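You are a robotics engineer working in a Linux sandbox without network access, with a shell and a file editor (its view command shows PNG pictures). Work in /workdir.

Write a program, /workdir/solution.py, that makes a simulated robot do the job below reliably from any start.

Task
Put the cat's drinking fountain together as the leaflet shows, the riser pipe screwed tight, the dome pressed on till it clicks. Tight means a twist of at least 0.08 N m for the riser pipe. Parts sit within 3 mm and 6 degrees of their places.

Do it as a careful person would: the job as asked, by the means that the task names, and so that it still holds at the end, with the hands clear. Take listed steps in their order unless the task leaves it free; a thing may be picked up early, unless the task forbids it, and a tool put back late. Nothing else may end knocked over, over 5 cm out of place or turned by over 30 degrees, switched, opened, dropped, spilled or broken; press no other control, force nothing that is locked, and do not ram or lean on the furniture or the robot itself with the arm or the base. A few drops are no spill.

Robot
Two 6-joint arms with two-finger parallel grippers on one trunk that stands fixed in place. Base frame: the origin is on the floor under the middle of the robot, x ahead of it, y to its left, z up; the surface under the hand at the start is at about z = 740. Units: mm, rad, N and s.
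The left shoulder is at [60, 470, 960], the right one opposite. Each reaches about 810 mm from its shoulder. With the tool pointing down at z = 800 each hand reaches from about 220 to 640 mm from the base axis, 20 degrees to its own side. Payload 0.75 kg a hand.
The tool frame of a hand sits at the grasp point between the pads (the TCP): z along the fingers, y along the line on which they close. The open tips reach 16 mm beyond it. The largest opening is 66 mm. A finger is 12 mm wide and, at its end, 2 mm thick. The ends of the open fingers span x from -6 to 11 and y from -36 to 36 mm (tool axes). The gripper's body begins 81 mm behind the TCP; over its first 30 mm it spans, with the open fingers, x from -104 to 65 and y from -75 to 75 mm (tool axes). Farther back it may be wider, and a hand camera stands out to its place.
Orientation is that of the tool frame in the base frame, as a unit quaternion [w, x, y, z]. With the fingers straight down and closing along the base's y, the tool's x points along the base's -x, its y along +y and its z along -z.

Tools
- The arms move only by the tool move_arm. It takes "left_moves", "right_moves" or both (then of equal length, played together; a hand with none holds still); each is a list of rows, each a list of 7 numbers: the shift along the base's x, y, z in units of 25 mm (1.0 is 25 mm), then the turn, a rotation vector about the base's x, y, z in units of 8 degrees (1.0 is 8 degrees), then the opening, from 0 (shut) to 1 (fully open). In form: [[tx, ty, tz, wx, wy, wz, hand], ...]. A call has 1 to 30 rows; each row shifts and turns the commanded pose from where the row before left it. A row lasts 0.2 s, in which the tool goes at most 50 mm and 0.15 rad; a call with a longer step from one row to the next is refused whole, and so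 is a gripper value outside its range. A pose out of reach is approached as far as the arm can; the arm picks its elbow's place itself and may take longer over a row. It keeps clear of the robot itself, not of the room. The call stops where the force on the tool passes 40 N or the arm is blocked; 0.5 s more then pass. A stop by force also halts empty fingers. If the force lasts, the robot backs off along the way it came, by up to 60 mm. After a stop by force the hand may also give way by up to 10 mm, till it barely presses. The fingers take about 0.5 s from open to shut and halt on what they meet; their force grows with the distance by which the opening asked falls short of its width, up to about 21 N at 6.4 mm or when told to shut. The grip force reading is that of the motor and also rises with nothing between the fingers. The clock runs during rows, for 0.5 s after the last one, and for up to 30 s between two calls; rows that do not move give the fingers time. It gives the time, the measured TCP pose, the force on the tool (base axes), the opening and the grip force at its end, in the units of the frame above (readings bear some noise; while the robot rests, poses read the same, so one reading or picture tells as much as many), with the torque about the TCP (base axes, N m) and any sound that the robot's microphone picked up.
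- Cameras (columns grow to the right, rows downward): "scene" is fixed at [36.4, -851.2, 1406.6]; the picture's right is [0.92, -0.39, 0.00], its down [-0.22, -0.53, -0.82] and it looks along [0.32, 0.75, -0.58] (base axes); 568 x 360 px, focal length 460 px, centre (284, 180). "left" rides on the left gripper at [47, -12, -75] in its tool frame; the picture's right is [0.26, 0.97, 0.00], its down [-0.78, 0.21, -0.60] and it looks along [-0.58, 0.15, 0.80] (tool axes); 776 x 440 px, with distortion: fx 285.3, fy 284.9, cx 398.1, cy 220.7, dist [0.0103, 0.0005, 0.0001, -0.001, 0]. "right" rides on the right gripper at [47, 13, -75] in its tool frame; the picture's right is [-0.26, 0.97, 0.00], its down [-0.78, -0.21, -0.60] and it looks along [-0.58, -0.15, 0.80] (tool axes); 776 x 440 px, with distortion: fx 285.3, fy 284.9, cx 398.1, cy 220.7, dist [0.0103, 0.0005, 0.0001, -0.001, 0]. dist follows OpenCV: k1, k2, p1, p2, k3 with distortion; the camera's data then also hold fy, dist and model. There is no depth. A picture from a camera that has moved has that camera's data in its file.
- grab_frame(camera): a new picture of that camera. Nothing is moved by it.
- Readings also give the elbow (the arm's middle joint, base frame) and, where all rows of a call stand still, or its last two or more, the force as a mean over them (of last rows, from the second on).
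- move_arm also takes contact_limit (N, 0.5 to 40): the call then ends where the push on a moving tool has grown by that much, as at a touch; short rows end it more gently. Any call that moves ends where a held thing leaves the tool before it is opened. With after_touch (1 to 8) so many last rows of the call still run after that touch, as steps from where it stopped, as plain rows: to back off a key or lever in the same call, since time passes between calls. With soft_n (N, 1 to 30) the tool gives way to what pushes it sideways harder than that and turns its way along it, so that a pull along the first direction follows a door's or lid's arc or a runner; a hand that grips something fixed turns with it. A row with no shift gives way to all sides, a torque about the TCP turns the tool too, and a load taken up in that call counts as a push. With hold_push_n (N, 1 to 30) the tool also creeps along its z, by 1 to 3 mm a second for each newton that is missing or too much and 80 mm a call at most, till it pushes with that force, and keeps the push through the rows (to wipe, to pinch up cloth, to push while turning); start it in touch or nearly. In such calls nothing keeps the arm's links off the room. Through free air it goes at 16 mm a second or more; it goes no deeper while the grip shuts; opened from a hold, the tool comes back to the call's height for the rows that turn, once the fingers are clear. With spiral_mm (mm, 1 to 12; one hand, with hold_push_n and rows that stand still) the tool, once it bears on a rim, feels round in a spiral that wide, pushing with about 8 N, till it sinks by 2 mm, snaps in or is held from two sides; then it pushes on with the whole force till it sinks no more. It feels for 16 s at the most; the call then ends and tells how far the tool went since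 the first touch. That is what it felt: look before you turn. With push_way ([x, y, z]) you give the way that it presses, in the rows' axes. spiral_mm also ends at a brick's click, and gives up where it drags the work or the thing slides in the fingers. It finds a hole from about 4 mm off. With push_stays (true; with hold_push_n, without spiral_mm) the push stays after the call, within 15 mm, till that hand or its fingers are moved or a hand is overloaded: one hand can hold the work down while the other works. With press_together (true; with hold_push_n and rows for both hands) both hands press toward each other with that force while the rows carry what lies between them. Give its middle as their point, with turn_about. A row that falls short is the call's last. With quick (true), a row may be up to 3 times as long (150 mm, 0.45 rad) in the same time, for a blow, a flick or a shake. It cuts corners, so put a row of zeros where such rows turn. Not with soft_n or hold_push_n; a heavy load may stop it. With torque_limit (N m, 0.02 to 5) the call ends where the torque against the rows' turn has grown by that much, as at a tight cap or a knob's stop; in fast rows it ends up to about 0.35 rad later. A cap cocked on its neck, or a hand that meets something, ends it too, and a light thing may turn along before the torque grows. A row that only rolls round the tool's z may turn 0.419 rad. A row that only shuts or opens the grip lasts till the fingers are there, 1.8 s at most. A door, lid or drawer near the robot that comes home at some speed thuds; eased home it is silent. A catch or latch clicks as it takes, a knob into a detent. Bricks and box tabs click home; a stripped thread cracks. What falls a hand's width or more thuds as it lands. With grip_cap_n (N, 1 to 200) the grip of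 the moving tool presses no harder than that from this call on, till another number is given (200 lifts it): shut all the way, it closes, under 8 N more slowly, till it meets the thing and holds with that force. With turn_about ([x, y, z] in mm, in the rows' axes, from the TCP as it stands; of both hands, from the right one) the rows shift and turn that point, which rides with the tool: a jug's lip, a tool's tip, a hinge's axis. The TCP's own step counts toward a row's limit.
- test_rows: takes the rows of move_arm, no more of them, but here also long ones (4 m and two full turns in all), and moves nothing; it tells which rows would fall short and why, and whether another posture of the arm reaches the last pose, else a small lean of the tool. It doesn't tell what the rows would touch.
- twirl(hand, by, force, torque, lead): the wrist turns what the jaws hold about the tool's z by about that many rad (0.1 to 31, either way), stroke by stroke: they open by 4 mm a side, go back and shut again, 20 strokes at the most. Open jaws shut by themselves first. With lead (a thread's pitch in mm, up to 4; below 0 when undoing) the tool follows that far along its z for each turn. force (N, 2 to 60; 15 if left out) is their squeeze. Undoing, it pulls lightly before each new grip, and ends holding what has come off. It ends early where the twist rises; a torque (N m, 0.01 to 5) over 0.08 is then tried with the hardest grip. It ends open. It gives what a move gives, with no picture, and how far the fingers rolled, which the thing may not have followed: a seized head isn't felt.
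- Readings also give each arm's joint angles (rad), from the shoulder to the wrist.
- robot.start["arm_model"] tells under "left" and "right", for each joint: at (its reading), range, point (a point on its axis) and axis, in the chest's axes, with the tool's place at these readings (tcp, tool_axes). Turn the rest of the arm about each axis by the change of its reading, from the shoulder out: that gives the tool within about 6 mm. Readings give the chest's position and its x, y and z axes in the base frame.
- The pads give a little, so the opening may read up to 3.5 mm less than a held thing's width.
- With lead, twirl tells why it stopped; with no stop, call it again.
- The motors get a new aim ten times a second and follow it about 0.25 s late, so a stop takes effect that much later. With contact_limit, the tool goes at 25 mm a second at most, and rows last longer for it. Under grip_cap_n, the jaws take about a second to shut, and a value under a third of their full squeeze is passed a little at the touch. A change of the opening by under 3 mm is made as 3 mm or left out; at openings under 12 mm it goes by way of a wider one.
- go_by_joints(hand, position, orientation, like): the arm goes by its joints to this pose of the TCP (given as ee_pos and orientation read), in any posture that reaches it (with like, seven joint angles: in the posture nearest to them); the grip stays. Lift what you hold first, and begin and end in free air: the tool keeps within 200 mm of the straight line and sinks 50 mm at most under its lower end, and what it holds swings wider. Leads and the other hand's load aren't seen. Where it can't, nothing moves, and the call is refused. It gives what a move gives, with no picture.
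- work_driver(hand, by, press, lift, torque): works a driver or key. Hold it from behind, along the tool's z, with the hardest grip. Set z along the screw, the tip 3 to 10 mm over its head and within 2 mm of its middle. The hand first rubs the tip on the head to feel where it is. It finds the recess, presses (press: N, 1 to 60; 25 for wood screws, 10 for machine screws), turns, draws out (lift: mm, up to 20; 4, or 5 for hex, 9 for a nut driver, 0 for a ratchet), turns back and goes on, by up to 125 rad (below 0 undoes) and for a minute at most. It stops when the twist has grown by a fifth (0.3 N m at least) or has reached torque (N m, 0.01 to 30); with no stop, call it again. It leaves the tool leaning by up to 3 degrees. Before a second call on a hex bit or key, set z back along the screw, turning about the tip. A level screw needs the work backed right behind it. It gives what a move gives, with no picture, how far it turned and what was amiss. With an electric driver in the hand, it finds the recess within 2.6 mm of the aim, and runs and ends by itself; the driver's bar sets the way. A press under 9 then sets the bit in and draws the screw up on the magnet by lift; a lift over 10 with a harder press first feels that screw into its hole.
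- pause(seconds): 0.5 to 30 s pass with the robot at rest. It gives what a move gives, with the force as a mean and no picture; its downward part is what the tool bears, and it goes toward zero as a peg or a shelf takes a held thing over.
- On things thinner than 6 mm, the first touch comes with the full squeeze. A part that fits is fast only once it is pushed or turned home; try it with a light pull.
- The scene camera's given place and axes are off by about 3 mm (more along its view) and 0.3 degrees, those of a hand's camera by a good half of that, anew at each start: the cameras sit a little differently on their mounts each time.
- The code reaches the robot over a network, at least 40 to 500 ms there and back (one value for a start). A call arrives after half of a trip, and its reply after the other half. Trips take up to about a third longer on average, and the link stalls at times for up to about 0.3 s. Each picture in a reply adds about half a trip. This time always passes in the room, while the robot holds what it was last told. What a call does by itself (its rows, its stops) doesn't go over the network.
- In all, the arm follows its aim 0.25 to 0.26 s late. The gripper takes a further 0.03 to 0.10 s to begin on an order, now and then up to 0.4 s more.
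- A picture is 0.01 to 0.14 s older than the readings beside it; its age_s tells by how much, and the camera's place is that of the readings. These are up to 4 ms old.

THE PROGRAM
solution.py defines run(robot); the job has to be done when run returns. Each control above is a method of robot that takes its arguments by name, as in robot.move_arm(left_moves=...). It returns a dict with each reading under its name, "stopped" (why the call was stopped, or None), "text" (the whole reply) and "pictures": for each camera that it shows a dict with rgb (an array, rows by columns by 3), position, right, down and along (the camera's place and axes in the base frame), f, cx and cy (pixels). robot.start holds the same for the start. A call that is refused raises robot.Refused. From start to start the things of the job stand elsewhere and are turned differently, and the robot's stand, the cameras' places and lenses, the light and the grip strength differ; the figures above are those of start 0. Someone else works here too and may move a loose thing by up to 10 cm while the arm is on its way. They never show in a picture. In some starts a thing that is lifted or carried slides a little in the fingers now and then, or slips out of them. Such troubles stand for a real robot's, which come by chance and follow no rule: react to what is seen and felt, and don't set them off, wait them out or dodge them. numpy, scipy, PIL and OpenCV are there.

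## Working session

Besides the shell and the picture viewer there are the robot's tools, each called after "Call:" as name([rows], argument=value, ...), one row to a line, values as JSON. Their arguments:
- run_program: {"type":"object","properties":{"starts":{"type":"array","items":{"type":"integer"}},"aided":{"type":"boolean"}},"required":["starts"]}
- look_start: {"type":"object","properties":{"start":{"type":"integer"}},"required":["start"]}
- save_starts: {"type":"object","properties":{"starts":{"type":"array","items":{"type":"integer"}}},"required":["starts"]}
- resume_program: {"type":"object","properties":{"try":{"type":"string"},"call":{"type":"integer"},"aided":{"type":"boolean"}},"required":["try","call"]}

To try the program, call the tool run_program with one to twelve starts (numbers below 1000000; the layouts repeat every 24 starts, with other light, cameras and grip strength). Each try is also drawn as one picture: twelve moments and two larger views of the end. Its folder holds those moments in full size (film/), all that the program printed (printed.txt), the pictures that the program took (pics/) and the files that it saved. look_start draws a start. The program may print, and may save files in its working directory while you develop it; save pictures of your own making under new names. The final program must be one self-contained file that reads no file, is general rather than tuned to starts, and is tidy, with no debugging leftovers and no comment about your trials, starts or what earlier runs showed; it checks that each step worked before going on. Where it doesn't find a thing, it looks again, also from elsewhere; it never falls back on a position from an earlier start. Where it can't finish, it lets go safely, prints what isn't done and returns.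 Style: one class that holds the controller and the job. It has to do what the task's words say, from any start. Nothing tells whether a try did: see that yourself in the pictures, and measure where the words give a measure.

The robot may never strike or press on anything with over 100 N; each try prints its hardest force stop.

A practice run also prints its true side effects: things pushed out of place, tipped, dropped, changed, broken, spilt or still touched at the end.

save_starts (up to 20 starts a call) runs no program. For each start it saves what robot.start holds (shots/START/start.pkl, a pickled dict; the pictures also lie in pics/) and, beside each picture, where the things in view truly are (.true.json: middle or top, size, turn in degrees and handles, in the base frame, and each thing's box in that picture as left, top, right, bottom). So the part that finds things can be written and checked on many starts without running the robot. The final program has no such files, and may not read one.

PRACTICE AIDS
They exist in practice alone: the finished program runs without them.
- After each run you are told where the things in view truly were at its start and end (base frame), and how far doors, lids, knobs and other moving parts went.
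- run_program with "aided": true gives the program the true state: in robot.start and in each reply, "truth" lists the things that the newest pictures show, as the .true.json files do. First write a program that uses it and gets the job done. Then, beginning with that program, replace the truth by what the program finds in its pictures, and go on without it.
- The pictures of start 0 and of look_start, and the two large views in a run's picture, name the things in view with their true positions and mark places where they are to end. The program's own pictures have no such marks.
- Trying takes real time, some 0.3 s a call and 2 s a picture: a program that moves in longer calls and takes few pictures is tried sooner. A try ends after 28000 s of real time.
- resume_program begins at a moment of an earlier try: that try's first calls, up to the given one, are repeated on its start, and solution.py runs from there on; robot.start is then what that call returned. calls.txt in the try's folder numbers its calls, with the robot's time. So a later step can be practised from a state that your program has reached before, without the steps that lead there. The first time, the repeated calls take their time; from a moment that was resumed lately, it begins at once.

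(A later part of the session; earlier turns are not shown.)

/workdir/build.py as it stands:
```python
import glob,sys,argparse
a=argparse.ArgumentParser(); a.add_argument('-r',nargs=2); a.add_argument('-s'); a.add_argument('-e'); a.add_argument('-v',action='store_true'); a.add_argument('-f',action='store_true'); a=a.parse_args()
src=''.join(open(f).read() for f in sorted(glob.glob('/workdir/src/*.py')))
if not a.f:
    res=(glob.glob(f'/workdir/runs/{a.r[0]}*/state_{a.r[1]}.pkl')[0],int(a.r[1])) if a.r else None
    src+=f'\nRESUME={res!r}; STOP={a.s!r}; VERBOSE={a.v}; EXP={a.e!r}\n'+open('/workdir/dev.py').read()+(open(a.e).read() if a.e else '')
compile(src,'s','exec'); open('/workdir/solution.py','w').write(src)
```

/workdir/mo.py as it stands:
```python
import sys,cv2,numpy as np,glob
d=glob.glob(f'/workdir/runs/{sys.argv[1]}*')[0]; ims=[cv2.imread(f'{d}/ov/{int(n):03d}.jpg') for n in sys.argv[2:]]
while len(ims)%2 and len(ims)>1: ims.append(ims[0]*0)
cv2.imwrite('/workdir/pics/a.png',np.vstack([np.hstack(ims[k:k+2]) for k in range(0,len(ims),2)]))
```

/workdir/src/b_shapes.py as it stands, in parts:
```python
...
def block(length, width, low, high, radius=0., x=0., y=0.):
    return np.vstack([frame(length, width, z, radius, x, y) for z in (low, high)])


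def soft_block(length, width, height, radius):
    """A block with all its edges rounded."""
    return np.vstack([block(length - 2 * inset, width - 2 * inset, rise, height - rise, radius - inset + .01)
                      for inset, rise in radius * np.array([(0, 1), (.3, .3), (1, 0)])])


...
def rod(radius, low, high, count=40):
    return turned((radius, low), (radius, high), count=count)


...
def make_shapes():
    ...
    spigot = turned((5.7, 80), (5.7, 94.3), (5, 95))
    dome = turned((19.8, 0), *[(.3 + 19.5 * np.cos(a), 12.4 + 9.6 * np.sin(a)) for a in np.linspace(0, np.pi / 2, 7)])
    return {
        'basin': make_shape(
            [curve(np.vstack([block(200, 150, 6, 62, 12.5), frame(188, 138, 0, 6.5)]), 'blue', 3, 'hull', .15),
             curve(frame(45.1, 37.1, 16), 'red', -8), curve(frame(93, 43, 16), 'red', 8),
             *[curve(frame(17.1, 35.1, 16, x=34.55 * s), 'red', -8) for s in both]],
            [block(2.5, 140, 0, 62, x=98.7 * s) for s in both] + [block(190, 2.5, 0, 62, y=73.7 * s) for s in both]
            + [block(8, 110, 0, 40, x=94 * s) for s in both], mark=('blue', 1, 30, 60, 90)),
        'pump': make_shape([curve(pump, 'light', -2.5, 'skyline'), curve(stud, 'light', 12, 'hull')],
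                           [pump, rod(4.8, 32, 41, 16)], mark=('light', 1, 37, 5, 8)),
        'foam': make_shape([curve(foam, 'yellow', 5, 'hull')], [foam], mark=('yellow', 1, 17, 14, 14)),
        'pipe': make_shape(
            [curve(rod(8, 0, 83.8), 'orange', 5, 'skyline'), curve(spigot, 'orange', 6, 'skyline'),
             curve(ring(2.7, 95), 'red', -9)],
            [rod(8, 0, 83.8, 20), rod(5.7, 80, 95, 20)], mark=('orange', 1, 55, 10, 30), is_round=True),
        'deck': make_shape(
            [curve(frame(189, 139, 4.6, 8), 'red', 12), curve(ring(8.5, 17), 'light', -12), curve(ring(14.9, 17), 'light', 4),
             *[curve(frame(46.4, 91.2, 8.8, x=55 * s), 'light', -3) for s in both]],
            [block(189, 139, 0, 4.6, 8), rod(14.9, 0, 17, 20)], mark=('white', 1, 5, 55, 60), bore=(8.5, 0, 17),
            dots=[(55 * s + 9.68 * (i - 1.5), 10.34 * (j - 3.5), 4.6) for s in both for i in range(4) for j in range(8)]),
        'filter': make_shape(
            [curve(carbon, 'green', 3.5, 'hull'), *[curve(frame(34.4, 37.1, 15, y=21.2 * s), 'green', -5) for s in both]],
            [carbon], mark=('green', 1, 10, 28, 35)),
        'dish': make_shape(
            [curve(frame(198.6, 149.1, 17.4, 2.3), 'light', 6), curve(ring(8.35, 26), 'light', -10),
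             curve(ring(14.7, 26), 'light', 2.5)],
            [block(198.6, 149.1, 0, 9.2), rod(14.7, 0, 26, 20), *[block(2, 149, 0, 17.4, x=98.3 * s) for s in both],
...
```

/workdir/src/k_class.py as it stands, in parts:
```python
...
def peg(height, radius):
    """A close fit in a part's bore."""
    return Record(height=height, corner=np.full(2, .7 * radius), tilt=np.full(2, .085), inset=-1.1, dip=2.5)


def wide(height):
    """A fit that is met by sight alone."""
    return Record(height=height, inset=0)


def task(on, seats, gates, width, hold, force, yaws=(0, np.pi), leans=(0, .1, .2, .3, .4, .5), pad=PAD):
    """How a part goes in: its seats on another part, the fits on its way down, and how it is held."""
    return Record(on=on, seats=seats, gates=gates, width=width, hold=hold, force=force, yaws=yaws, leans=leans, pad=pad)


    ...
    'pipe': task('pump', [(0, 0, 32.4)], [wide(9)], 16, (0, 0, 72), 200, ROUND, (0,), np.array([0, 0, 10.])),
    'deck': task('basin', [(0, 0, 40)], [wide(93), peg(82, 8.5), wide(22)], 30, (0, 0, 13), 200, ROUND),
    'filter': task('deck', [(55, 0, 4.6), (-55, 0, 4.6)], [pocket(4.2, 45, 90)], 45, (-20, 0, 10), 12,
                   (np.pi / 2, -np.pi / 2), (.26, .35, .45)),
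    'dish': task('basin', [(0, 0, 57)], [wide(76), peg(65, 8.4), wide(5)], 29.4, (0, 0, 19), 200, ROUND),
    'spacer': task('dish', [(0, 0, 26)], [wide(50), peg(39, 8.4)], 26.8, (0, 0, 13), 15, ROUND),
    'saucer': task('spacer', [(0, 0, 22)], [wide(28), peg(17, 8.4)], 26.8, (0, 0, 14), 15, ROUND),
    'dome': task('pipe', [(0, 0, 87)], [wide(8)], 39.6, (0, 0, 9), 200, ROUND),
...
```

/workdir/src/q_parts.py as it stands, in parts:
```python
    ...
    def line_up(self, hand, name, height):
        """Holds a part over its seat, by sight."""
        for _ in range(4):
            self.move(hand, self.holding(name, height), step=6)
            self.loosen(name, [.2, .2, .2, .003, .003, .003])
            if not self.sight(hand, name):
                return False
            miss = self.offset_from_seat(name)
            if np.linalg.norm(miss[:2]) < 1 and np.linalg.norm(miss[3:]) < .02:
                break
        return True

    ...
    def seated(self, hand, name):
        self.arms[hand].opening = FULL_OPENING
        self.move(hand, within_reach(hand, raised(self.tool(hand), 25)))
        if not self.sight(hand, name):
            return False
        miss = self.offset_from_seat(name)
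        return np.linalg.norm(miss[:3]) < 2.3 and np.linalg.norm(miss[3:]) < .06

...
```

```bash
cd /workdir; python - <<'E'
import re
p='src/k_class.py'; s=open(p).read()
s=s.replace("task('basin', [(0, 0, 40)], [wide(93), peg(82, 8.5), wide(22)]","task('basin', [(0, 0, 42)], [wide(91), peg(80, 8.5), wide(20)]")
s=s.replace("task('basin', [(0, 0, 57)], [wide(76), peg(65, 8.4), wide(5)]","task('basin', [(0, 0, 62)], [wide(71), peg(60, 8.4)]")
s=s.replace("[wide(50), peg(39, 8.4)]","[wide(45), peg(34, 8.4)]").replace("[wide(28), peg(17, 8.4)]","[wide(23), peg(12, 8.4)]")
open(p,'w').write(s)
p='src/b_shapes.py'; s=open(p).read()
s=s.replace("block(8, 110, 0, 40, x=94 * s)","block(8, 110, 0, 42, x=94 * s)")
open(p,'w').write(s)
p='src/q_parts.py'; s=open(p).read()
s=s.replace("if np.linalg.norm(miss[:2]) < 1 and np.linalg.norm(miss[3:]) < .02:","if np.linalg.norm(miss[:2]) < 1.5 and np.linalg.norm(miss[3:]) < .015:")
s=s.replace("return np.linalg.norm(miss[:3]) < 2.3 and np.linalg.norm(miss[3:]) < .06","return np.linalg.norm(miss[:2]) < 2.3 and abs(miss[2]) < 3 and np.linalg.norm(miss[3:]) < .06")
open(p,'w').write(s)
E
cat start0/pics/000_scene.json | head -c 600; echo; python - <<'E'
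import json
d=json.load(open('/workdir/shots/0/pics/000_scene.true.json'))
for k,v in d.items():
    if k!='things': print(k,v)
for t in d['things']: print(t)
E
cat > /tmp/fix.py <<'E'
import pickle,sys,glob
E
ls pics
```

```text
{"position": [36.4, -851.2, 1406.6], "right": [0.9218, -0.3876, 0.0], "down": [-0.224, -0.5328, -0.816], "along": [0.3163, 0.7522, -0.578], "f": 460.0, "cx": 284.0, "cy": 180.0, "age_s": 0.053}
time_s 0.0
{'name': 'fountain basin', 'centre': [585.0, -87.0, 771.0], 'size': [200.0, 150.0, 62.0], 'yaw': 80.0, 'tilt': 0, 'foot_top_z': [740.0, 802.0], 'box': [333, 140, 422, 213]}
{'name': 'water pump', 'centre': [485.0, 124.0, 764.0], 'size': [44.0, 36.0, 41.0], 'yaw': -82.0, 'tilt': 0, 'foot_top_z': [744.0, 785.0], 'box': [292, 135, 311, 155]}
{'name': 'foam block', 'centre': [426.0, 218.0, 759.0], 'size': [16.0, 34.0, 30.0], 'yaw': 63.0, 'tilt': 0, 'foot_top_z': [744.0, 774.0], 'box': [262, 128, 275, 140]}
{'name': 'foam block', 'centre': [417.0, 107.0, 759.0], 'size': [16.0, 34.0, 30.0], 'yaw': -84.0, 'tilt': 0, 'foot_top_z': [744.0, 774.0], 'box': [273, 146, 287, 161]}
{'name': 'filter deck', 'centre': [603.0, 207.0, 752.0], 'size': [189.0, 139.0, 17.0], 'yaw': -90.0, 'tilt': 0, 'foot_top_z': [744.0, 761.0], 'box': [293, 111, 352, 148]}
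{'name': 'carbon filter', 'centre': [452.0, 300.0, 751.0], 'size': [45.0, 90.0, 15.0], 'yaw': -93.0, 'tilt': 0, 'foot_top_z': [744.0, 759.0], 'box': [250, 114, 283, 130]}
{'name': 'carbon filter', 'centre': [273.0, 160.0, 747.0], 'size': [45.0, 90.0, 15.0], 'yaw': 143.0, 'tilt': 0, 'foot_top_z': [740.0, 755.0], 'box': [208, 147, 236, 171]}
{'name': 'drinking dish', 'centre': [600.0, -373.0, 757.0], 'size': [200.0, 150.0, 26.0], 'yaw': -90.0, 'tilt': 0, 'foot_top_z': [744.0, 770.0], 'box': [397, 214, 524, 305]}
{'name': 'spacer', 'centre': [325.0, -378.0, 751.0], 'size': [27.0, 26.0, 22.0], 'yaw': 77.0, 'tilt': 0, 'foot_top_z': [740.0, 762.0], 'box': [327, 291, 343, 310]}
{'name': 'cascade saucer', 'centre': [448.0, -301.0, 753.0], 'size': [84.0, 84.0, 18.0], 'yaw': -90.0, 'tilt': 0, 'foot_top_z': [744.0, 762.0], 'box': [350, 239, 392, 269]}
{'name': 'riser pipe', 'centre': [423.0, -395.0, 791.0], 'size': [16.0, 16.0, 95.0], 'yaw': -90.0, 'tilt': 0, 'foot_top_z': [744.0, 839.0], 'box': [382, 255, 396, 292]}
{'name': 'bubbler dome', 'centre': [445.0, -465.0, 755.0], 'size': [40.0, 40.0, 22.0], 'yaw': -90.0, 'tilt': 0, 'foot_top_z': [744.0, 766.0], 'box': [407, 304, 431, 328]}
{'name': 'dish tray', 'centre': [535.0, -373.0, 749.0], 'size': [260.0, 300.0, 19.0], 'yaw': -90.0, 'tilt': 0, 'foot_top_z': [740.0, 759.0], 'box': [332, 209, 537, 346]}
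{'name': 'filter tray', 'centre': [535.0, 207.0, 745.0], 'size': [260.0, 300.0, 11.0], 'yaw': -90.0, 'tilt': 0, 'foot_top_z': [740.0, 751.0], 'box': [243, 105, 372, 167]}
a.png
b.png
m.png
m2.png
m3.png
scenes0.png
scenes1.png
```

View /workdir/start0/pics/000_scene.png

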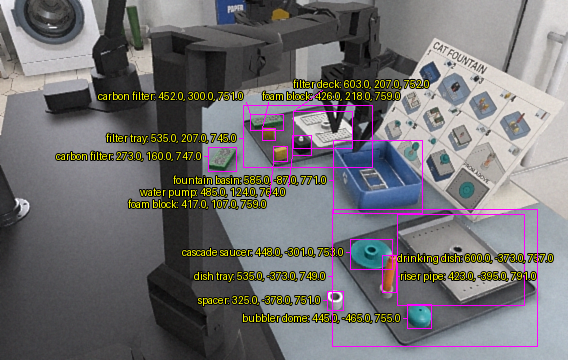

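```bash
cd /workdir; python build.py -r 023 207
```

```text
(no output)
```

Call:
resume_program(try="023_start0", call=207, aided=true)

```text
start 0: the program ran to its end; ended at 516 s after 89 calls; force stops 0; side effects: none; picture: runs/025_start0/film.png
truly, at the start (base frame, mm): fountain basin middle [585.0, -87.0, 771.0], turned 80.0 degrees; water pump middle [485.0, 124.0, 764.0], turned -82.0 degrees; foam block middle [426.0, 218.0, 759.0], turned 63.0 degrees; foam block middle [417.0, 107.0, 759.0], turned -84.0 degrees; filter deck middle [603.0, 207.0, 752.0], turned -90.0 degrees; carbon filter middle [452.0, 300.0, 751.0], turned -93.0 degrees; carbon filter middle [273.0, 160.0, 747.0], turned 143.0 degrees; drinking dish middle [600.0, -373.0, 757.0], turned -90.0 degrees; spacer middle [325.0, -378.0, 751.0], turned 77.0 degrees; cascade saucer middle [448.0, -301.0, 753.0], turned -90.0 degrees; riser pipe middle [423.0, -395.0, 791.0], turned -90.0 degrees; bubbler dome middle [445.0, -465.0, 755.0], turned -90.0 degrees; dish tray middle [535.0, -373.0, 749.0], turned -90.0 degrees; filter tray middle [535.0, 207.0, 745.0], turned -90.0 degrees
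truly, at the end (base frame, mm): fountain basin middle [295.0, -33.0, 771.0], turned 78.0 degrees; filter deck middle [296.0, -33.0, 790.0], turned -102.0 degrees; carbon filter middle [452.0, 300.0, 751.0], turned -93.0 degrees; carbon filter middle [308.0, 20.0, 795.0], turned 78.0 degrees; drinking dish middle [600.0, -373.0, 757.0], turned -90.0 degrees; spacer middle [325.0, -378.0, 751.0], turned 77.0 degrees; cascade saucer middle [448.0, -301.0, 753.0], turned -90.0 degrees; riser pipe middle [295.0, -32.0, 826.0], turned 142.0 degrees; bubbler dome middle [445.0, -465.0, 755.0], turned -90.0 degrees; filter tray middle [535.0, 207.0, 745.0], turned -90.0 degrees; dish tray middle [535.0, -373.0, 749.0], turned -90.0 degrees
 tuck filter 1 4.2 4
   [285] left at [332.3  15.4 824.5] miss [ 0.7  0.8  0.3  0.1  0.1 -0.1] gap 44.4 F [7.4, -10.2, -2.1] t 501.5 
   [286] left saw deck:205/0.70 filter 1:276/1.00 S 11 cam [ 0.4 -0.5  0.  -0.  -0.   0. ]
   [287] left at [330.4  15.8 816. ] miss [-0.4  0.3  1.6 -0.2  0.1 -0.2] gap 44.4 F [0.5, -0.7, 1.8] t 503.8 
   [288] left at [327.6  20.8 814.2] miss [-1.   1.9 -0.1  0.4  0.3 -0.1] gap 44.4 F [7.1, -12.1, -2.3] t 505.4 
   [289] left at [327.3  18.8 810. ] miss [-2.   2.9  2.6  0.2  0.3  0. ] gap 44.4 F [-6.4, 9.4, 3.5] t 507.3 
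   [290] left at [329.   16.6 810.1] miss [-0.4  0.8  5.6 -0.1  0.   0.1] gap 44.4 F [-6.8, 10.1, 5.6] t 509.1 
   [291] left saw deck:127/0.83 filter 1:276/0.98 S 1 cam [ 0.   0.1  0.1  0.  -0.   0. ]
      filter 1 off seat [-1.   0.8  2.5 -0.1  0.1  0.1]
   [292] left at [328.6  17.6 816.1] miss [ 0.1  1.1  0.2  0.2 -0.1  0.1] gap 44.4 F [-1.1, 1.1, -3.8] t 511.1 
   [293] left grip 52 gap 52.2 0.1
   [294] left at [328.7  17.4 861.4] miss [-0.4  0.8 -1.2  0.1  0.  -0.1] gap 52.2 F [0.7, -0.1, -3.9] t 514.0 
   [295] left at [328.5  17.5 888.1] miss [-0.2  0.1  1.6 -0.1  0.2 -0.4] gap 66.1 F [3.0, -4.9, -2.0] t 515.5 
   [296] left saw basin:119/0.50 deck:258/0.91 filter 1:208/0.60 pipe:21/1.00 S 55 cam [ 0.  -0.1  0.2  0.1 -0.   0. ]
      filter 1 off seat [-2.6  0.8  2.9  3.4 -0.7 -0. ]
Traceback (most recent call last):
  File "solution.py", line 1408, in run
    try: f.work()
         ~~~~~~^^
  File "solution.py", line 1321, in work
    self.install(name)
    ~~~~~~~~~~~~^^^^^^
  File "solution.py", line 1400, in install
    super().install(name)
    ~~~~~~~~~~~~~~~^^^^^^
  File "solution.py", line 1311, in install
    raise RuntimeError(f"I can't fit the {name}")
RuntimeError: I can't fit the filter 1
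      truth pipe [295.0, -32.0, 826.0] [778.0, 873.0] 142.0 0 err [ 4.4 -1.4  1.1] 85.6
      truth deck [296.0, -33.0, 790.0] [782.0, 799.0] -102.0 0 err [ 4.4 -0.7  0.7] -0.1
      truth filter 1 [308.0, 20.0, 795.0] [786.0, 803.0] 78.0 2 err [1.4 0.8 4.4] -0.1
=== end at call 296, t 515.5
[ 27.9  -1.9  -3.  -61.1  -1.1 -22.2   0.    0.3  -0.4   2.9  -1.    0.   -0.    2.2  -1.4   1.6   0.4  -2.1   0.2  -0.1   0.1   0.2  -0.5   0.4] [ 2.2 -5.1  1.  -3.9 -6.6  1.7  4.6 13.5  8.5  4.3  3.2  6.5]
[ -4.9  -8.5   5.8  20.  -33.7 -54.4   0.    0.2   1.2   5.7   0.9   0.   -1.    0.7   0.6   0.9  -2.3   0.6  -0.   -0.    0.    0.1   0.    0. ] [ 2.5 -4.1  0.8 -3.4  1.1 -2.2  3.7  9.5  8.9  1.1  3.4  5.1]
```

```bash
cd /workdir; sed -n '/=== filter 1/,$p' runs/025*/printed.txt | cut -c1-170; python mo.py 025 254 258 262 296
```

```text
=== filter 1 at call 241, t 433.4
   plan filter 1 left cost 66 lean 0.26 seat [55.   0.   4.6] 3.14 room 50 2.9
   [242] left at [288.5 177.1 803.5] miss [ 0.6  2.1 -2.1  0.5 -0.3 -0.3] gap 66.1 F [0.5, -1.4, 1.9] t 438.8 
   [243] left saw filter 1:247/1.00 S 1 cam [-0.1  0.3 -0.1  0.  -0.   0. ]
   [244] left at [286.7 177.7 773.4] miss [-0.6  3.4 -1.7  0.9  0.1  0.4] gap 60.9 F [-0.8, 1.0, 2.2] t 440.6 
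   [245] left saw filter 1:279/0.98 S 1 cam [-0.  -0.  -0.1 -0.  -0.  -0. ]
   [246] left at [287.8 173.9 760.5] miss [ 0.2 -0.4 -0.8  0.4  0.1  0.1] gap 60.9 F [-4.7, 2.9, 2.2] t 442.6 
   [247] left grip 0 gap 44.4 12.9
   [248] left at [290.8 170.  789.5] miss [ 2.  -2.6  3.9 -0.7 -0.5 -0.1] gap 44.4 F [2.3, -2.0, -4.7] t 446.1 
   [249] left at [290.6 169.7 820.8] miss [-0.3 -0.3  1.2 -0.4 -0.2 -0.1] gap 44.4 F [-0.6, -0.3, -4.4] t 447.9 
   [250] left saw filter 1:274/1.00 S 1 cam [-0. -0.  0. -0. -0.  0.]
      truth pipe [295.0, -33.0, 826.0] [778.0, 873.0] 141.0 0 err [4.8 0.5 1.1] 87.1
      truth deck [296.0, -33.0, 790.0] [782.0, 799.0] -102.0 0 err [4.5 0.3 0.6] 0.3
      truth filter 1 [276.0, 156.0, 808.0] [800.0, 816.0] 142.0 1 err [ 3.4 -0.8  1.3] 0.4
=== put filter 1 at call 250, t 447.9
   [251] left at [325.6  18.7 827. ] miss [-3.7  1.5 -4.2  0.5  0.4 -0.1] gap 44.4 F [-5.6, 9.4, -0.5] t 453.1 
   [252] left saw deck:196/0.76 filter 1:274/1.00 S 5 cam [-0.   0.6 -0.2 -0.   0.1 -0. ]
    tuck filter 1 4.2 0
   [253] left at [329.5  15.3 823.5] miss [-1.3 -1.  -0.3  0.3 -0.1 -0.3] gap 44.4 F [7.0, -10.3, -2.9] t 455.2 
   [254] left saw deck:188/0.85 filter 1:274/1.00 S 2 cam [ 0.2  0.1  0.1 -0.   0.  -0. ]
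   [255] left at [329.5  16.  815.1] miss [-1.  -0.3  1.  -0.2  0.1  0. ] gap 44.4 F [0.3, -0.6, 1.5] t 457.5 
   [256] left at [327.5  21.7 813.5] miss [-0.8  2.1 -0.5  0.3 -0.1 -0.2] gap 44.4 F [7.9, -11.7, -2.2] t 459.1 
   [257] left at [327.1  19.  810.1] miss [-2.   2.6  3.   0.4  0.2 -0.3] gap 44.4 F [-6.0, 10.5, 4.2] t 461.0 
   [258] left at [329.2  15.8 810.1] miss [ 0.  -0.8  5.9 -0.3 -0.1  0.1] gap 44.4 F [-6.8, 11.8, 6.4] t 462.8 
   [259] left saw basin:64/0.52 deck:127/0.84 filter 1:274/0.98 S 7 cam [-0.2  0.5 -0.1  0.  -0.  -0. ]
      filter 1 off seat [-0.8  0.5  2.7 -0.2  0.1  0.2]
   [260] left at [328.9  16.3 817.6] miss [ 0.1 -0.2  1.6 -0.1 -0.1  0. ] gap 44.4 F [-1.9, 0.4, -2.9] t 464.8 
    tuck filter 1 4.2 1
   [261] left at [327.5  15.  822.6] miss [-0.8 -0.9  0.9 -0.1 -0.2 -0.2] gap 44.4 F [7.0, -11.7, -2.9] t 466.6 
   [262] left saw basin:47/0.74 deck:201/0.90 filter 1:275/1.00 S 4 cam [ 0.1  0.1  0.2 -0.1  0.   0. ]
   [263] left at [328.1  15.3 813.8] miss [-0.1 -0.5  1.7 -0.3 -0.1  0.2] gap 44.4 F [1.1, -1.5, 2.3] t 468.9 
   [264] left at [332.6  19.  813.4] miss [ 1.1  1.   1.4 -0.   0.1  0.1] gap 44.4 F [-9.4, 9.4, 1.2] t 470.6 
   [265] left at [330.4  17.1 810.3] miss [ 0.9  1.6  3.  -0.1  0.1  0.4] gap 44.4 F [-6.9, 10.9, 2.3] t 472.8 
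   [266] left at [330.4  16.1 810. ] miss [ 0.9  0.5  5.6 -0.2 -0.1  0.3] gap 44.4 F [-5.0, 7.4, 6.5] t 474.5 
   [267] left saw deck:93/0.89 filter 1:274/0.89 S 2 cam [-0.2 -0.1 -0.1 -0.   0.  -0. ]
      filter 1 off seat [ 0.2  0.3  2.6 -0.2 -0.   0.2]
   [268] left at [330.4  15.6 817.6] miss [ 0.2 -0.6  1.5 -0.1 -0.1  0.3] gap 44.4 F [0.4, 0.3, -3.3] t 476.8 
    tuck filter 1 4.2 2
   [269] left at [330.8  14.6 824.5] miss [-0.6 -0.7  0.4  0.1  0.1  0.1] gap 44.4 F [5.7, -9.5, -2.0] t 478.5 
   [270] left saw basin:92/0.53 deck:176/0.89 filter 1:275/1.00 S 2 cam [ 0.1  0.2  0.  -0.  -0.   0. ]
   [271] left at [331.1  14.4 814.5] miss [-0.2 -0.8  0.1 -0.2  0.2  0.3] gap 44.4 F [1.1, -2.0, 1.5] t 480.8 
   [272] left at [327.5  20.2 812.3] miss [-1.5  1.8 -2.   0.4  0.4 -0.2] gap 44.4 F [6.7, -10.0, -2.8] t 482.5 
   [273] left at [328.2  17.9 809.8] miss [-1.6  2.6  2.4  0.4  0.3 -0. ] gap 44.4 F [-7.0, 10.9, 5.1] t 484.5 
   [274] left at [330.   15.1 809.8] miss [ 0.2 -0.3  5.3 -0.1 -0.   0. ] gap 44.4 F [-5.3, 9.0, 5.8] t 486.3 
   [275] left saw deck:113/0.92 filter 1:276/0.96 S 1 cam [-0.2  0.1  0.   0.  -0.   0. ]
      filter 1 off seat [-0.5 -0.2  2.6 -0.1  0.3  0.2]
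   [276] left at [329.8  15.2 816.2] miss [ 0.   0.   0.2 -0.1 -0.1  0.3] gap 44.4 F [2.3, -3.1, -4.3] t 488.4 
    tuck filter 1 4.2 3
   [277] left at [328.9  14.6 820.3] miss [ 0.1 -0.8 -1.6 -0.  -0.   0.1] gap 44.4 F [7.2, -10.5, -3.2] t 490.1 
   [278] left saw basin:47/0.70 deck:194/0.88 filter 1:276/0.99 S 2 cam [ 0.1  0.  -0.2 -0.   0.   0. ]
   [279] left at [328.7  14.7 814.1] miss [ 0.  -0.7  1.9 -0.3  0.   0.2] gap 44.4 F [0.6, -1.5, 1.7] t 492.2 
   [280] left at [332.3  17.9 814.1] miss [ 0.4  0.2  2.   0.1 -0.1  0.1] gap 44.4 F [-4.3, 2.4, 0.9] t 493.9 
   [281] left at [330.8  17.  809.9] miss [ 0.8  1.8  2.4 -0.1  0.3  0.3] gap 44.4 F [-5.4, 8.3, 2.9] t 496.1 
   [282] left at [330.6  15.5 810.2] miss [ 0.6  0.2  5.6  0.  -0.   0.2] gap 44.1 F [-5.2, 7.3, 4.7] t 497.7 
   [283] left saw basin:65/0.54 deck:91/0.89 filter 1:276/0.87 S 2 cam [-0.1  0.1 -0.  -0.  -0.  -0. ]
      filter 1 off seat [ 0.2  0.5  2.4 -0.   0.1  0. ]
   [284] left at [331.2  14.  819.4] miss [ 0.7 -1.6  3.4 -0.7 -0.4  0.1] gap 44.4 F [3.2, -6.6, -2.6] t 499.7 
    tuck filter 1 4.2 4
   [285] left at [332.3  15.4 824.5] miss [ 0.7  0.8  0.3  0.1  0.1 -0.1] gap 44.4 F [7.4, -10.2, -2.1] t 501.5 
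   [286] left saw deck:205/0.70 filter 1:276/1.00 S 11 cam [ 0.4 -0.5  0.  -0.  -0.   0. ]
   [287] left at [330.4  15.8 816. ] miss [-0.4  0.3  1.6 -0.2  0.1 -0.2] gap 44.4 F [0.5, -0.7, 1.8] t 503.8 
   [288] left at [327.6  20.8 814.2] miss [-1.   1.9 -0.1  0.4  0.3 -0.1] gap 44.4 F [7.1, -12.1, -2.3] t 505.4 
   [289] left at [327.3  18.8 810. ] miss [-2.   2.9  2.6  0.2  0.3  0. ] gap 44.4 F [-6.4, 9.4, 3.5] t 507.3 
   [290] left at [329.   16.6 810.1] miss [-0.4  0.8  5.6 -0.1  0.   0.1] gap 44.4 F [-6.8, 10.1, 5.6] t 509.1 
   [291] left saw deck:127/0.83 filter 1:276/0.98 S 1 cam [ 0.   0.1  0.1  0.  -0.   0. ]
      filter 1 off seat [-1.   0.8  2.5 -0.1  0.1  0.1]
   [292] left at [328.6  17.6 816.1] miss [ 0.1  1.1  0.2  0.2 -0.1  0.1] gap 44.4 F [-1.1, 1.1, -3.8] t 511.1 
   [293] left grip 52 gap 52.2 0.1
   [294] left at [328.7  17.4 861.4] miss [-0.4  0.8 -1.2  0.1  0.  -0.1] gap 52.2 F [0.7, -0.1, -3.9] t 514.0 
   [295] left at [328.5  17.5 888.1] miss [-0.2  0.1  1.6 -0.1  0.2 -0.4] gap 66.1 F [3.0, -4.9, -2.0] t 515.5 
   [296] left saw basin:119/0.50 deck:258/0.91 filter 1:208/0.60 pipe:21/1.00 S 55 cam [ 0.  -0.1  0.2  0.1 -0.   0. ]
      filter 1 off seat [-2.6  0.8  2.9  3.4 -0.7 -0. ]
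Traceback (most recent call last):
  File "solution.py", line 1408, in run
    try: f.work()
         ~~~~~~^^
  File "solution.py", line 1321, in work
    self.install(name)
    ~~~~~~~~~~~~^^^^^^
  File "solution.py", line 1400, in install
    super().install(name)
    ~~~~~~~~~~~~~~~^^^^^^
  File "solution.py", line 1311, in install
    raise RuntimeError(f"I can't fit the {name}")
RuntimeError: I can't fit the filter 1
      truth pipe [295.0, -32.0, 826.0] [778.0, 873.0] 142.0 0 err [ 4.4 -1.4  1.1] 85.6
      truth deck [296.0, -33.0, 790.0] [782.0, 799.0] -102.0 0 err [ 4.4 -0.7  0.7] -0.1
      truth filter 1 [308.0, 20.0, 795.0] [786.0, 803.0] 78.0 2 err [1.4 0.8 4.4] -0.1
=== end at call 296, t 515.5
[ 27.9  -1.9  -3.  -61.1  -1.1 -22.2   0.    0.3  -0.4   2.9  -1.    0.   -0.    2.2  -1.4   1.6   0.4  -2.1   0.2  -0.1   0.1   0.2  -0.5   0.4] [ 2.2 -5.1  1.  -3.9 -6.
[ -4.9  -8.5   5.8  20.  -33.7 -54.4   0.    0.2   1.2   5.7   0.9   0.   -1.    0.7   0.6   0.9  -2.3   0.6  -0.   -0.    0.    0.1   0.    0. ] [ 2.5 -4.1  0.8 -3.4  1.[ WARN:0@0.012] global loadsave.cpp:275 findDecoder imread_('/workdir/runs/025_start0/ov/258.jpg'): can't open/read file: check file path/integrity
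Traceback (most recent call last):
  File "/workdir/mo.py", line 4, in <module>
    cv2.imwrite('/workdir/pics/a.png',np.vstack([np.hstack(ims[k:k+2]) for k in range(0,len(ims),2)]))
                                                 ~~~~~~~~~^^^^^^^^^^^^
ValueError: all the input arrays must have same number of dimensions, but the array at index 0 has 3 dimension(s) and the array at index 1 has 1 dimension(s)
```

```bash
cd /workdir; python mo.py 025 254 259 291 296; python - <<'E'
from off import *
st,log=pickle.load(open(glob.glob('runs/025*/log.pkl')[0],'rb'))
for n,name,k,r in log:
    if name=='grab_frame' and n>250:
        print(n,[(t['name'][:6],t['centre'],t['foot_top_z'],t['yaw'],t['tilt']) for t in r['truth'] if t['name'] in('carbon filter','filter deck')])
E
```

```text
252 [('filter', [296.0, -33.0, 790.0], [782.0, 799.0], -102.0, 0), ('carbon', [452.0, 300.0, 751.0], [744.0, 759.0], -93.0, 0), ('carbon', [303.0, 23.0, 814.0], [806.0, 822.0], 78.0, 1)]
254 [('filter', [296.0, -33.0, 790.0], [782.0, 799.0], -102.0, 0), ('carbon', [452.0, 300.0, 751.0], [744.0, 759.0], -93.0, 0), ('carbon', [308.0, 18.0, 809.0], [796.0, 822.0], 78.0, 8)]
259 [('filter', [296.0, -34.0, 790.0], [782.0, 799.0], -102.0, 0), ('carbon', [452.0, 300.0, 751.0], [744.0, 759.0], -93.0, 0), ('carbon', [307.0, 20.0, 797.0], [789.0, 804.0], 78.0, 0)]
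262 [('filter', [296.0, -34.0, 790.0], [782.0, 799.0], -102.0, 0), ('carbon', [452.0, 300.0, 751.0], [744.0, 759.0], -93.0, 0), ('carbon', [305.0, 18.0, 810.0], [797.0, 823.0], 78.0, 8)]
267 [('filter', [296.0, -34.0, 790.0], [782.0, 799.0], -102.0, 0), ('carbon', [452.0, 300.0, 751.0], [744.0, 759.0], -93.0, 0), ('carbon', [308.0, 20.0, 796.0], [789.0, 804.0], 78.0, 0)]
270 [('filter', [296.0, -34.0, 790.0], [782.0, 799.0], -102.0, 0), ('carbon', [452.0, 300.0, 751.0], [744.0, 759.0], -93.0, 0), ('carbon', [310.0, 17.0, 810.0], [797.0, 823.0], 78.0, 8)]
275 [('filter', [296.0, -34.0, 790.0], [782.0, 799.0], -102.0, 0), ('carbon', [452.0, 300.0, 751.0], [744.0, 759.0], -93.0, 0), ('carbon', [308.0, 20.0, 797.0], [789.0, 804.0], 78.0, 0)]
278 [('filter', [296.0, -34.0, 790.0], [782.0, 799.0], -102.0, 0), ('carbon', [452.0, 300.0, 751.0], [744.0, 759.0], -93.0, 0), ('carbon', [306.0, 18.0, 808.0], [795.0, 821.0], 78.0, 8)]
283 [('filter', [296.0, -34.0, 790.0], [782.0, 799.0], -102.0, 0), ('carbon', [452.0, 300.0, 751.0], [744.0, 759.0], -93.0, 0), ('carbon', [309.0, 20.0, 796.0], [789.0, 804.0], 78.0, 0)]
286 [('filter', [296.0, -33.0, 790.0], [782.0, 799.0], -102.0, 0), ('carbon', [452.0, 300.0, 751.0], [744.0, 759.0], -93.0, 0), ('carbon', [311.0, 18.0, 810.0], [797.0, 823.0], 78.0, 8)]
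291 [('filter', [295.0, -33.0, 790.0], [782.0, 799.0], -102.0, 0), ('carbon', [452.0, 300.0, 751.0], [744.0, 759.0], -93.0, 0), ('carbon', [306.0, 21.0, 796.0], [789.0, 804.0], 78.0, 0)]
296 [('filter', [296.0, -33.0, 790.0], [782.0, 799.0], -102.0, 0), ('carbon', [452.0, 300.0, 751.0], [744.0, 759.0], -93.0, 0), ('carbon', [308.0, 20.0, 795.0], [786.0, 803.0], 78.0, 2)]
```

View /workdir/pics/a.png

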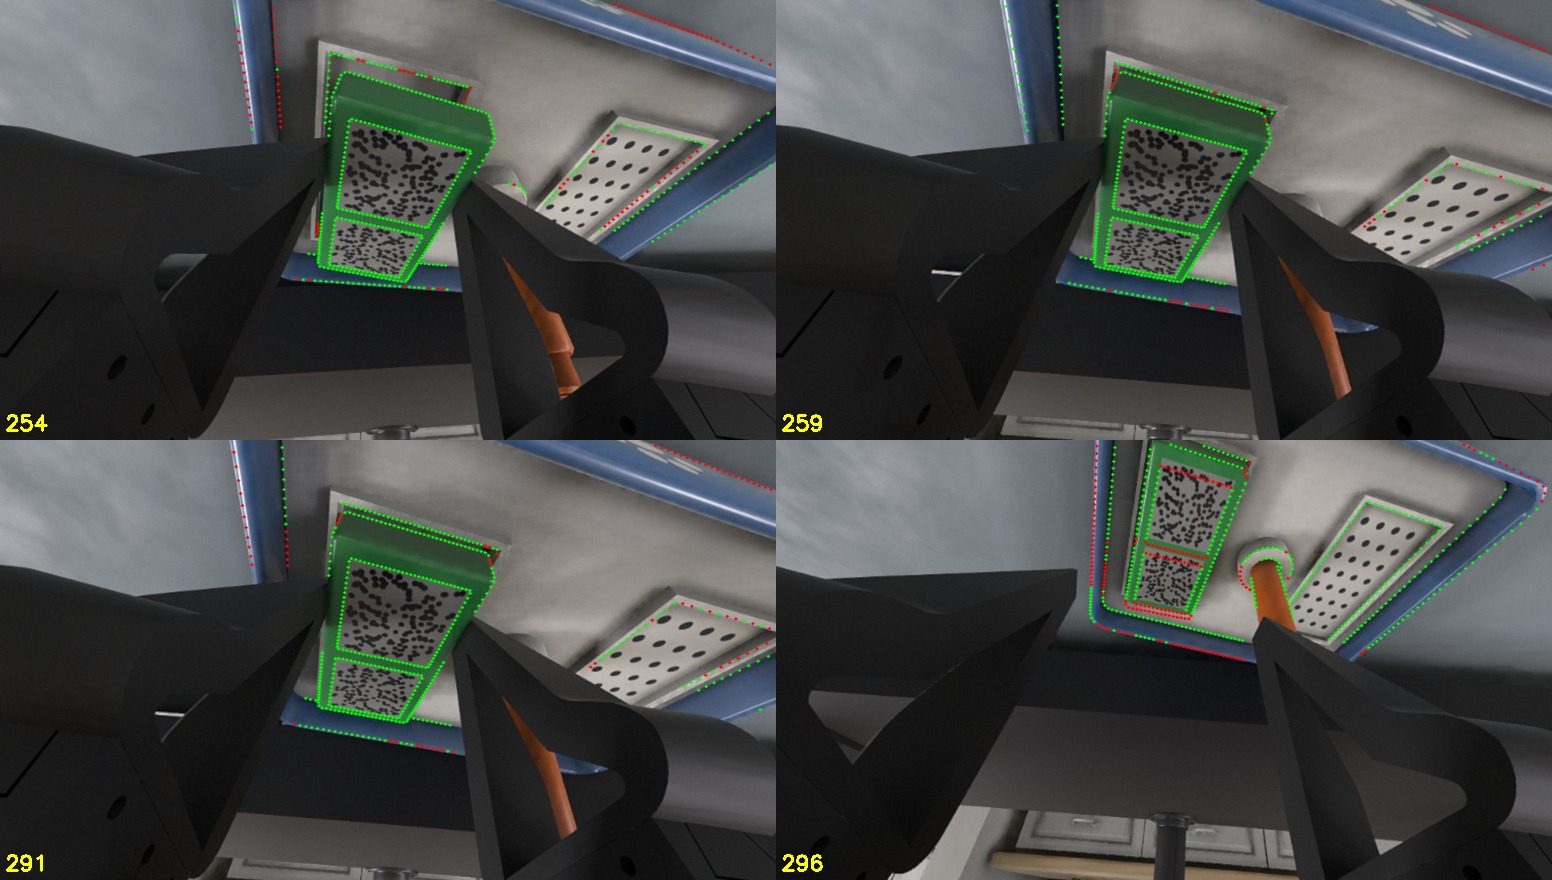

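```bash
cd /workdir; python - <<'E'
p='src/k_class.py'; s=open(p).read()
s=s.replace("45, (-20, 0, 10), 12","45, (-20, 0, 13.5), 12")
print([l for l in s.split('\n') if 'filter' in l and 'task' in l])
open(p,'w').write(s)
p='src/b_shapes.py'; s=open(p).read()
s=s.replace('''def soft_block(''','''def walls(length, width, low, high, thickness, x=0.):
    """Four walls round a rectangle."""
    return ([block(thickness, width, low, high, x=x + s * (length + thickness) / 2) for s in (1, -1)]
            + [block(length, thickness, low, high, x=x, y=s * (width + thickness) / 2) for s in (1, -1)])


def soft_block(''')
s=s.replace("[block(189, 139, 0, 4.6, 8), rod(14.9, 0, 17, 20)], mark=('white', 1, 5, 55, 60), bore=(8.5, 0, 17),",
"[block(189, 139, 0, 4.6, 8), rod(14.9, 0, 17, 20), *[wall for s in both for wall in walls(46.4, 91.2, 0, 8.8, 2.5, 55 * s)]],\n            mark=('white', 1, 5, 55, 60), bore=(8.5, 0, 17),")
open(p,'w').write(s)
E
python build.py -r 025 241
```

```text
["    'filter': task('deck', [(55, 0, 4.6), (-55, 0, 4.6)], [pocket(4.2, 45, 90)], 45, (-20, 0, 13.5), 12,"]
```

Call:
resume_program(try="025_start0", call=241, aided=true)

```text
start 0: the program ran to its end; ended at 547 s after 66 calls; force stops 0; side effects: none; picture: runs/026_start0/film.png
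truly, at the start (base frame, mm): fountain basin middle [585.0, -87.0, 771.0], turned 80.0 degrees; water pump middle [485.0, 124.0, 764.0], turned -82.0 degrees; foam block middle [426.0, 218.0, 759.0], turned 63.0 degrees; foam block middle [417.0, 107.0, 759.0], turned -84.0 degrees; filter deck middle [603.0, 207.0, 752.0], turned -90.0 degrees; carbon filter middle [452.0, 300.0, 751.0], turned -93.0 degrees; carbon filter middle [273.0, 160.0, 747.0], turned 143.0 degrees; drinking dish middle [600.0, -373.0, 757.0], turned -90.0 degrees; spacer middle [325.0, -378.0, 751.0], turned 77.0 degrees; cascade saucer middle [448.0, -301.0, 753.0], turned -90.0 degrees; riser pipe middle [423.0, -395.0, 791.0], turned -90.0 degrees; bubbler dome middle [445.0, -465.0, 755.0], turned -90.0 degrees; dish tray middle [535.0, -373.0, 749.0], turned -90.0 degrees; filter tray middle [535.0, 207.0, 745.0], turned -90.0 degrees
truly, at the end (base frame, mm): fountain basin middle [295.0, -33.0, 771.0], turned 78.0 degrees; filter deck middle [295.0, -33.0, 790.0], turned -102.0 degrees; carbon filter middle [283.0, -87.0, 794.0], turned -102.0 degrees; carbon filter middle [307.0, 21.0, 794.0], turned 78.0 degrees; drinking dish middle [295.0, -33.0, 809.0], turned -102.0 degrees; spacer middle [325.0, -378.0, 751.0], turned 77.0 degrees; cascade saucer middle [448.0, -301.0, 753.0], turned -90.0 degrees; riser pipe middle [295.0, -33.0, 826.0], turned 142.0 degrees; bubbler dome middle [445.0, -465.0, 755.0], turned -90.0 degrees; filter tray middle [535.0, 207.0, 745.0], turned -90.0 degrees
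8/1.00 S 4 cam [ 0.3  0.1 -0.6 -0.1 -0.1 -0. ]
   [295] right at [ 607.5 -366.3  787.5] miss [ 0.8  1.2 -0.   0.1  0.1 -0.1] gap 44.9 F [0.6, 1.2, 2.0] t 527.9 
   [296] right saw dish:182/0.74 S 2 cam [-0.   0.  -0.2 -0.   0.   0. ]
   [297] right at [ 607.1 -366.4  773.4] miss [ 0.2  0.9 -0.1  0.1  0.3  0. ] gap 44.9 F [-1.6, 0.0, 2.6] t 529.9 
   [298] right grip 0 gap 29.6 20.6
   [299] right at [ 606.  -366.2  790.3] miss [-0.7  0.1 -6.5 -0.1  0.8 -0. ] gap 29.6 F [2.5, 0.4, -6.3] t 533.3 
   [300] right at [ 605.1 -366.   813.3] miss [-0.9  0.1 -6.9 -0.2  1.2 -0. ] gap 29.6 F [0.5, 0.9, -5.8] t 535.1 
   [301] right saw saucer:23/1.00 S 0 cam [ 0.1 -0.  -0.1 -0.  -0.  -0. ]
      truth filter 1 [306.0, 20.0, 794.0] [786.0, 801.0] 78.0 0 err [4.5 0.1 1. ] 0.2
      truth filter 2 [282.0, -88.0, 794.0] [786.0, 802.0] -102.0 1 err [5.5 0.4 1. ] -0.1
      truth dish [598.0, -373.0, 799.0] [783.0, 815.0] -90.0 2 err [4.7 2.2 3. ] 0.1
=== put dish at call 301, t 535.1
   [302] right at [298.2 -30.1 913.7] miss [-3.  -1.1 -7.1 -0.2  0.9  0. ] gap 29.6 F [-0.7, -0.3, 0.4] t 541.7 
   [304] right grip 36.4 gap 36.5 0.0
   [305] right at [297.3 -30.1 951.5] miss [-1.1 -0.4 -6.9 -0.4  0.5  0.1] gap 36.5 F [0.8, -0.7, -4.5] t 546.0 
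   [306] right at [296.7 -30.8 974.6] miss [-0.6 -0.7 -1.8 -0.3  0.3 -0.2] gap 65.5 F [-0.3, 1.1, -3.4] t 547.3 
Traceback (most recent call last):
  File "solution.py", line 1415, in run
    try: f.work()
         ~~~~~~^^
  File "solution.py", line 1328, in work
    self.install(name)
    ~~~~~~~~~~~~^^^^^^
  File "solution.py", line 1407, in install
    super().install(name)
    ~~~~~~~~~~~~~~~^^^^^^
  File "solution.py", line 1318, in install
    raise RuntimeError(f"I can't fit the {name}")
RuntimeError: I can't fit the dish
      truth filter 1 [307.0, 21.0, 794.0] [786.0, 801.0] 78.0 0 err [ 3.5 -0.9  1. ] 0.2
      truth filter 2 [283.0, -87.0, 794.0] [786.0, 802.0] -102.0 1 err [ 4.5 -0.6  1. ] -0.1
      truth dish [295.0, -33.0, 809.0] [796.0, 822.0] -102.0 0 err [ 1.3 -0.6 90.1] -0.2
=== end at call 307, t 547.3
[ 27.5  -1.9  -2.8 -60.9  -1.  -22.7   0.    0.2  -0.3   5.1   0.1   0.   -0.    2.2  -1.3   1.9  -0.   -1.8   0.    0.    0.   -0.   -0.   -0. ] [ 1.9 -5.1  2.7  0.6 -1.1 -2.3  4.8 15.1  7.6  2.5  2.6  3.3]
[ -4.5  -9.9   8.1  19.7 -35.6 -53.7   0.    0.3   0.9   6.8   1.    0.   -1.    0.6   0.6   1.   -1.9   0.6   0.   -0.   -0.1  -0.1  -0.1  -0. ] [-0.6 -6.6 -7.6 -8.4  7.6 -2.   3.6 10.3 11.7  1.1  4.   3.1]
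```

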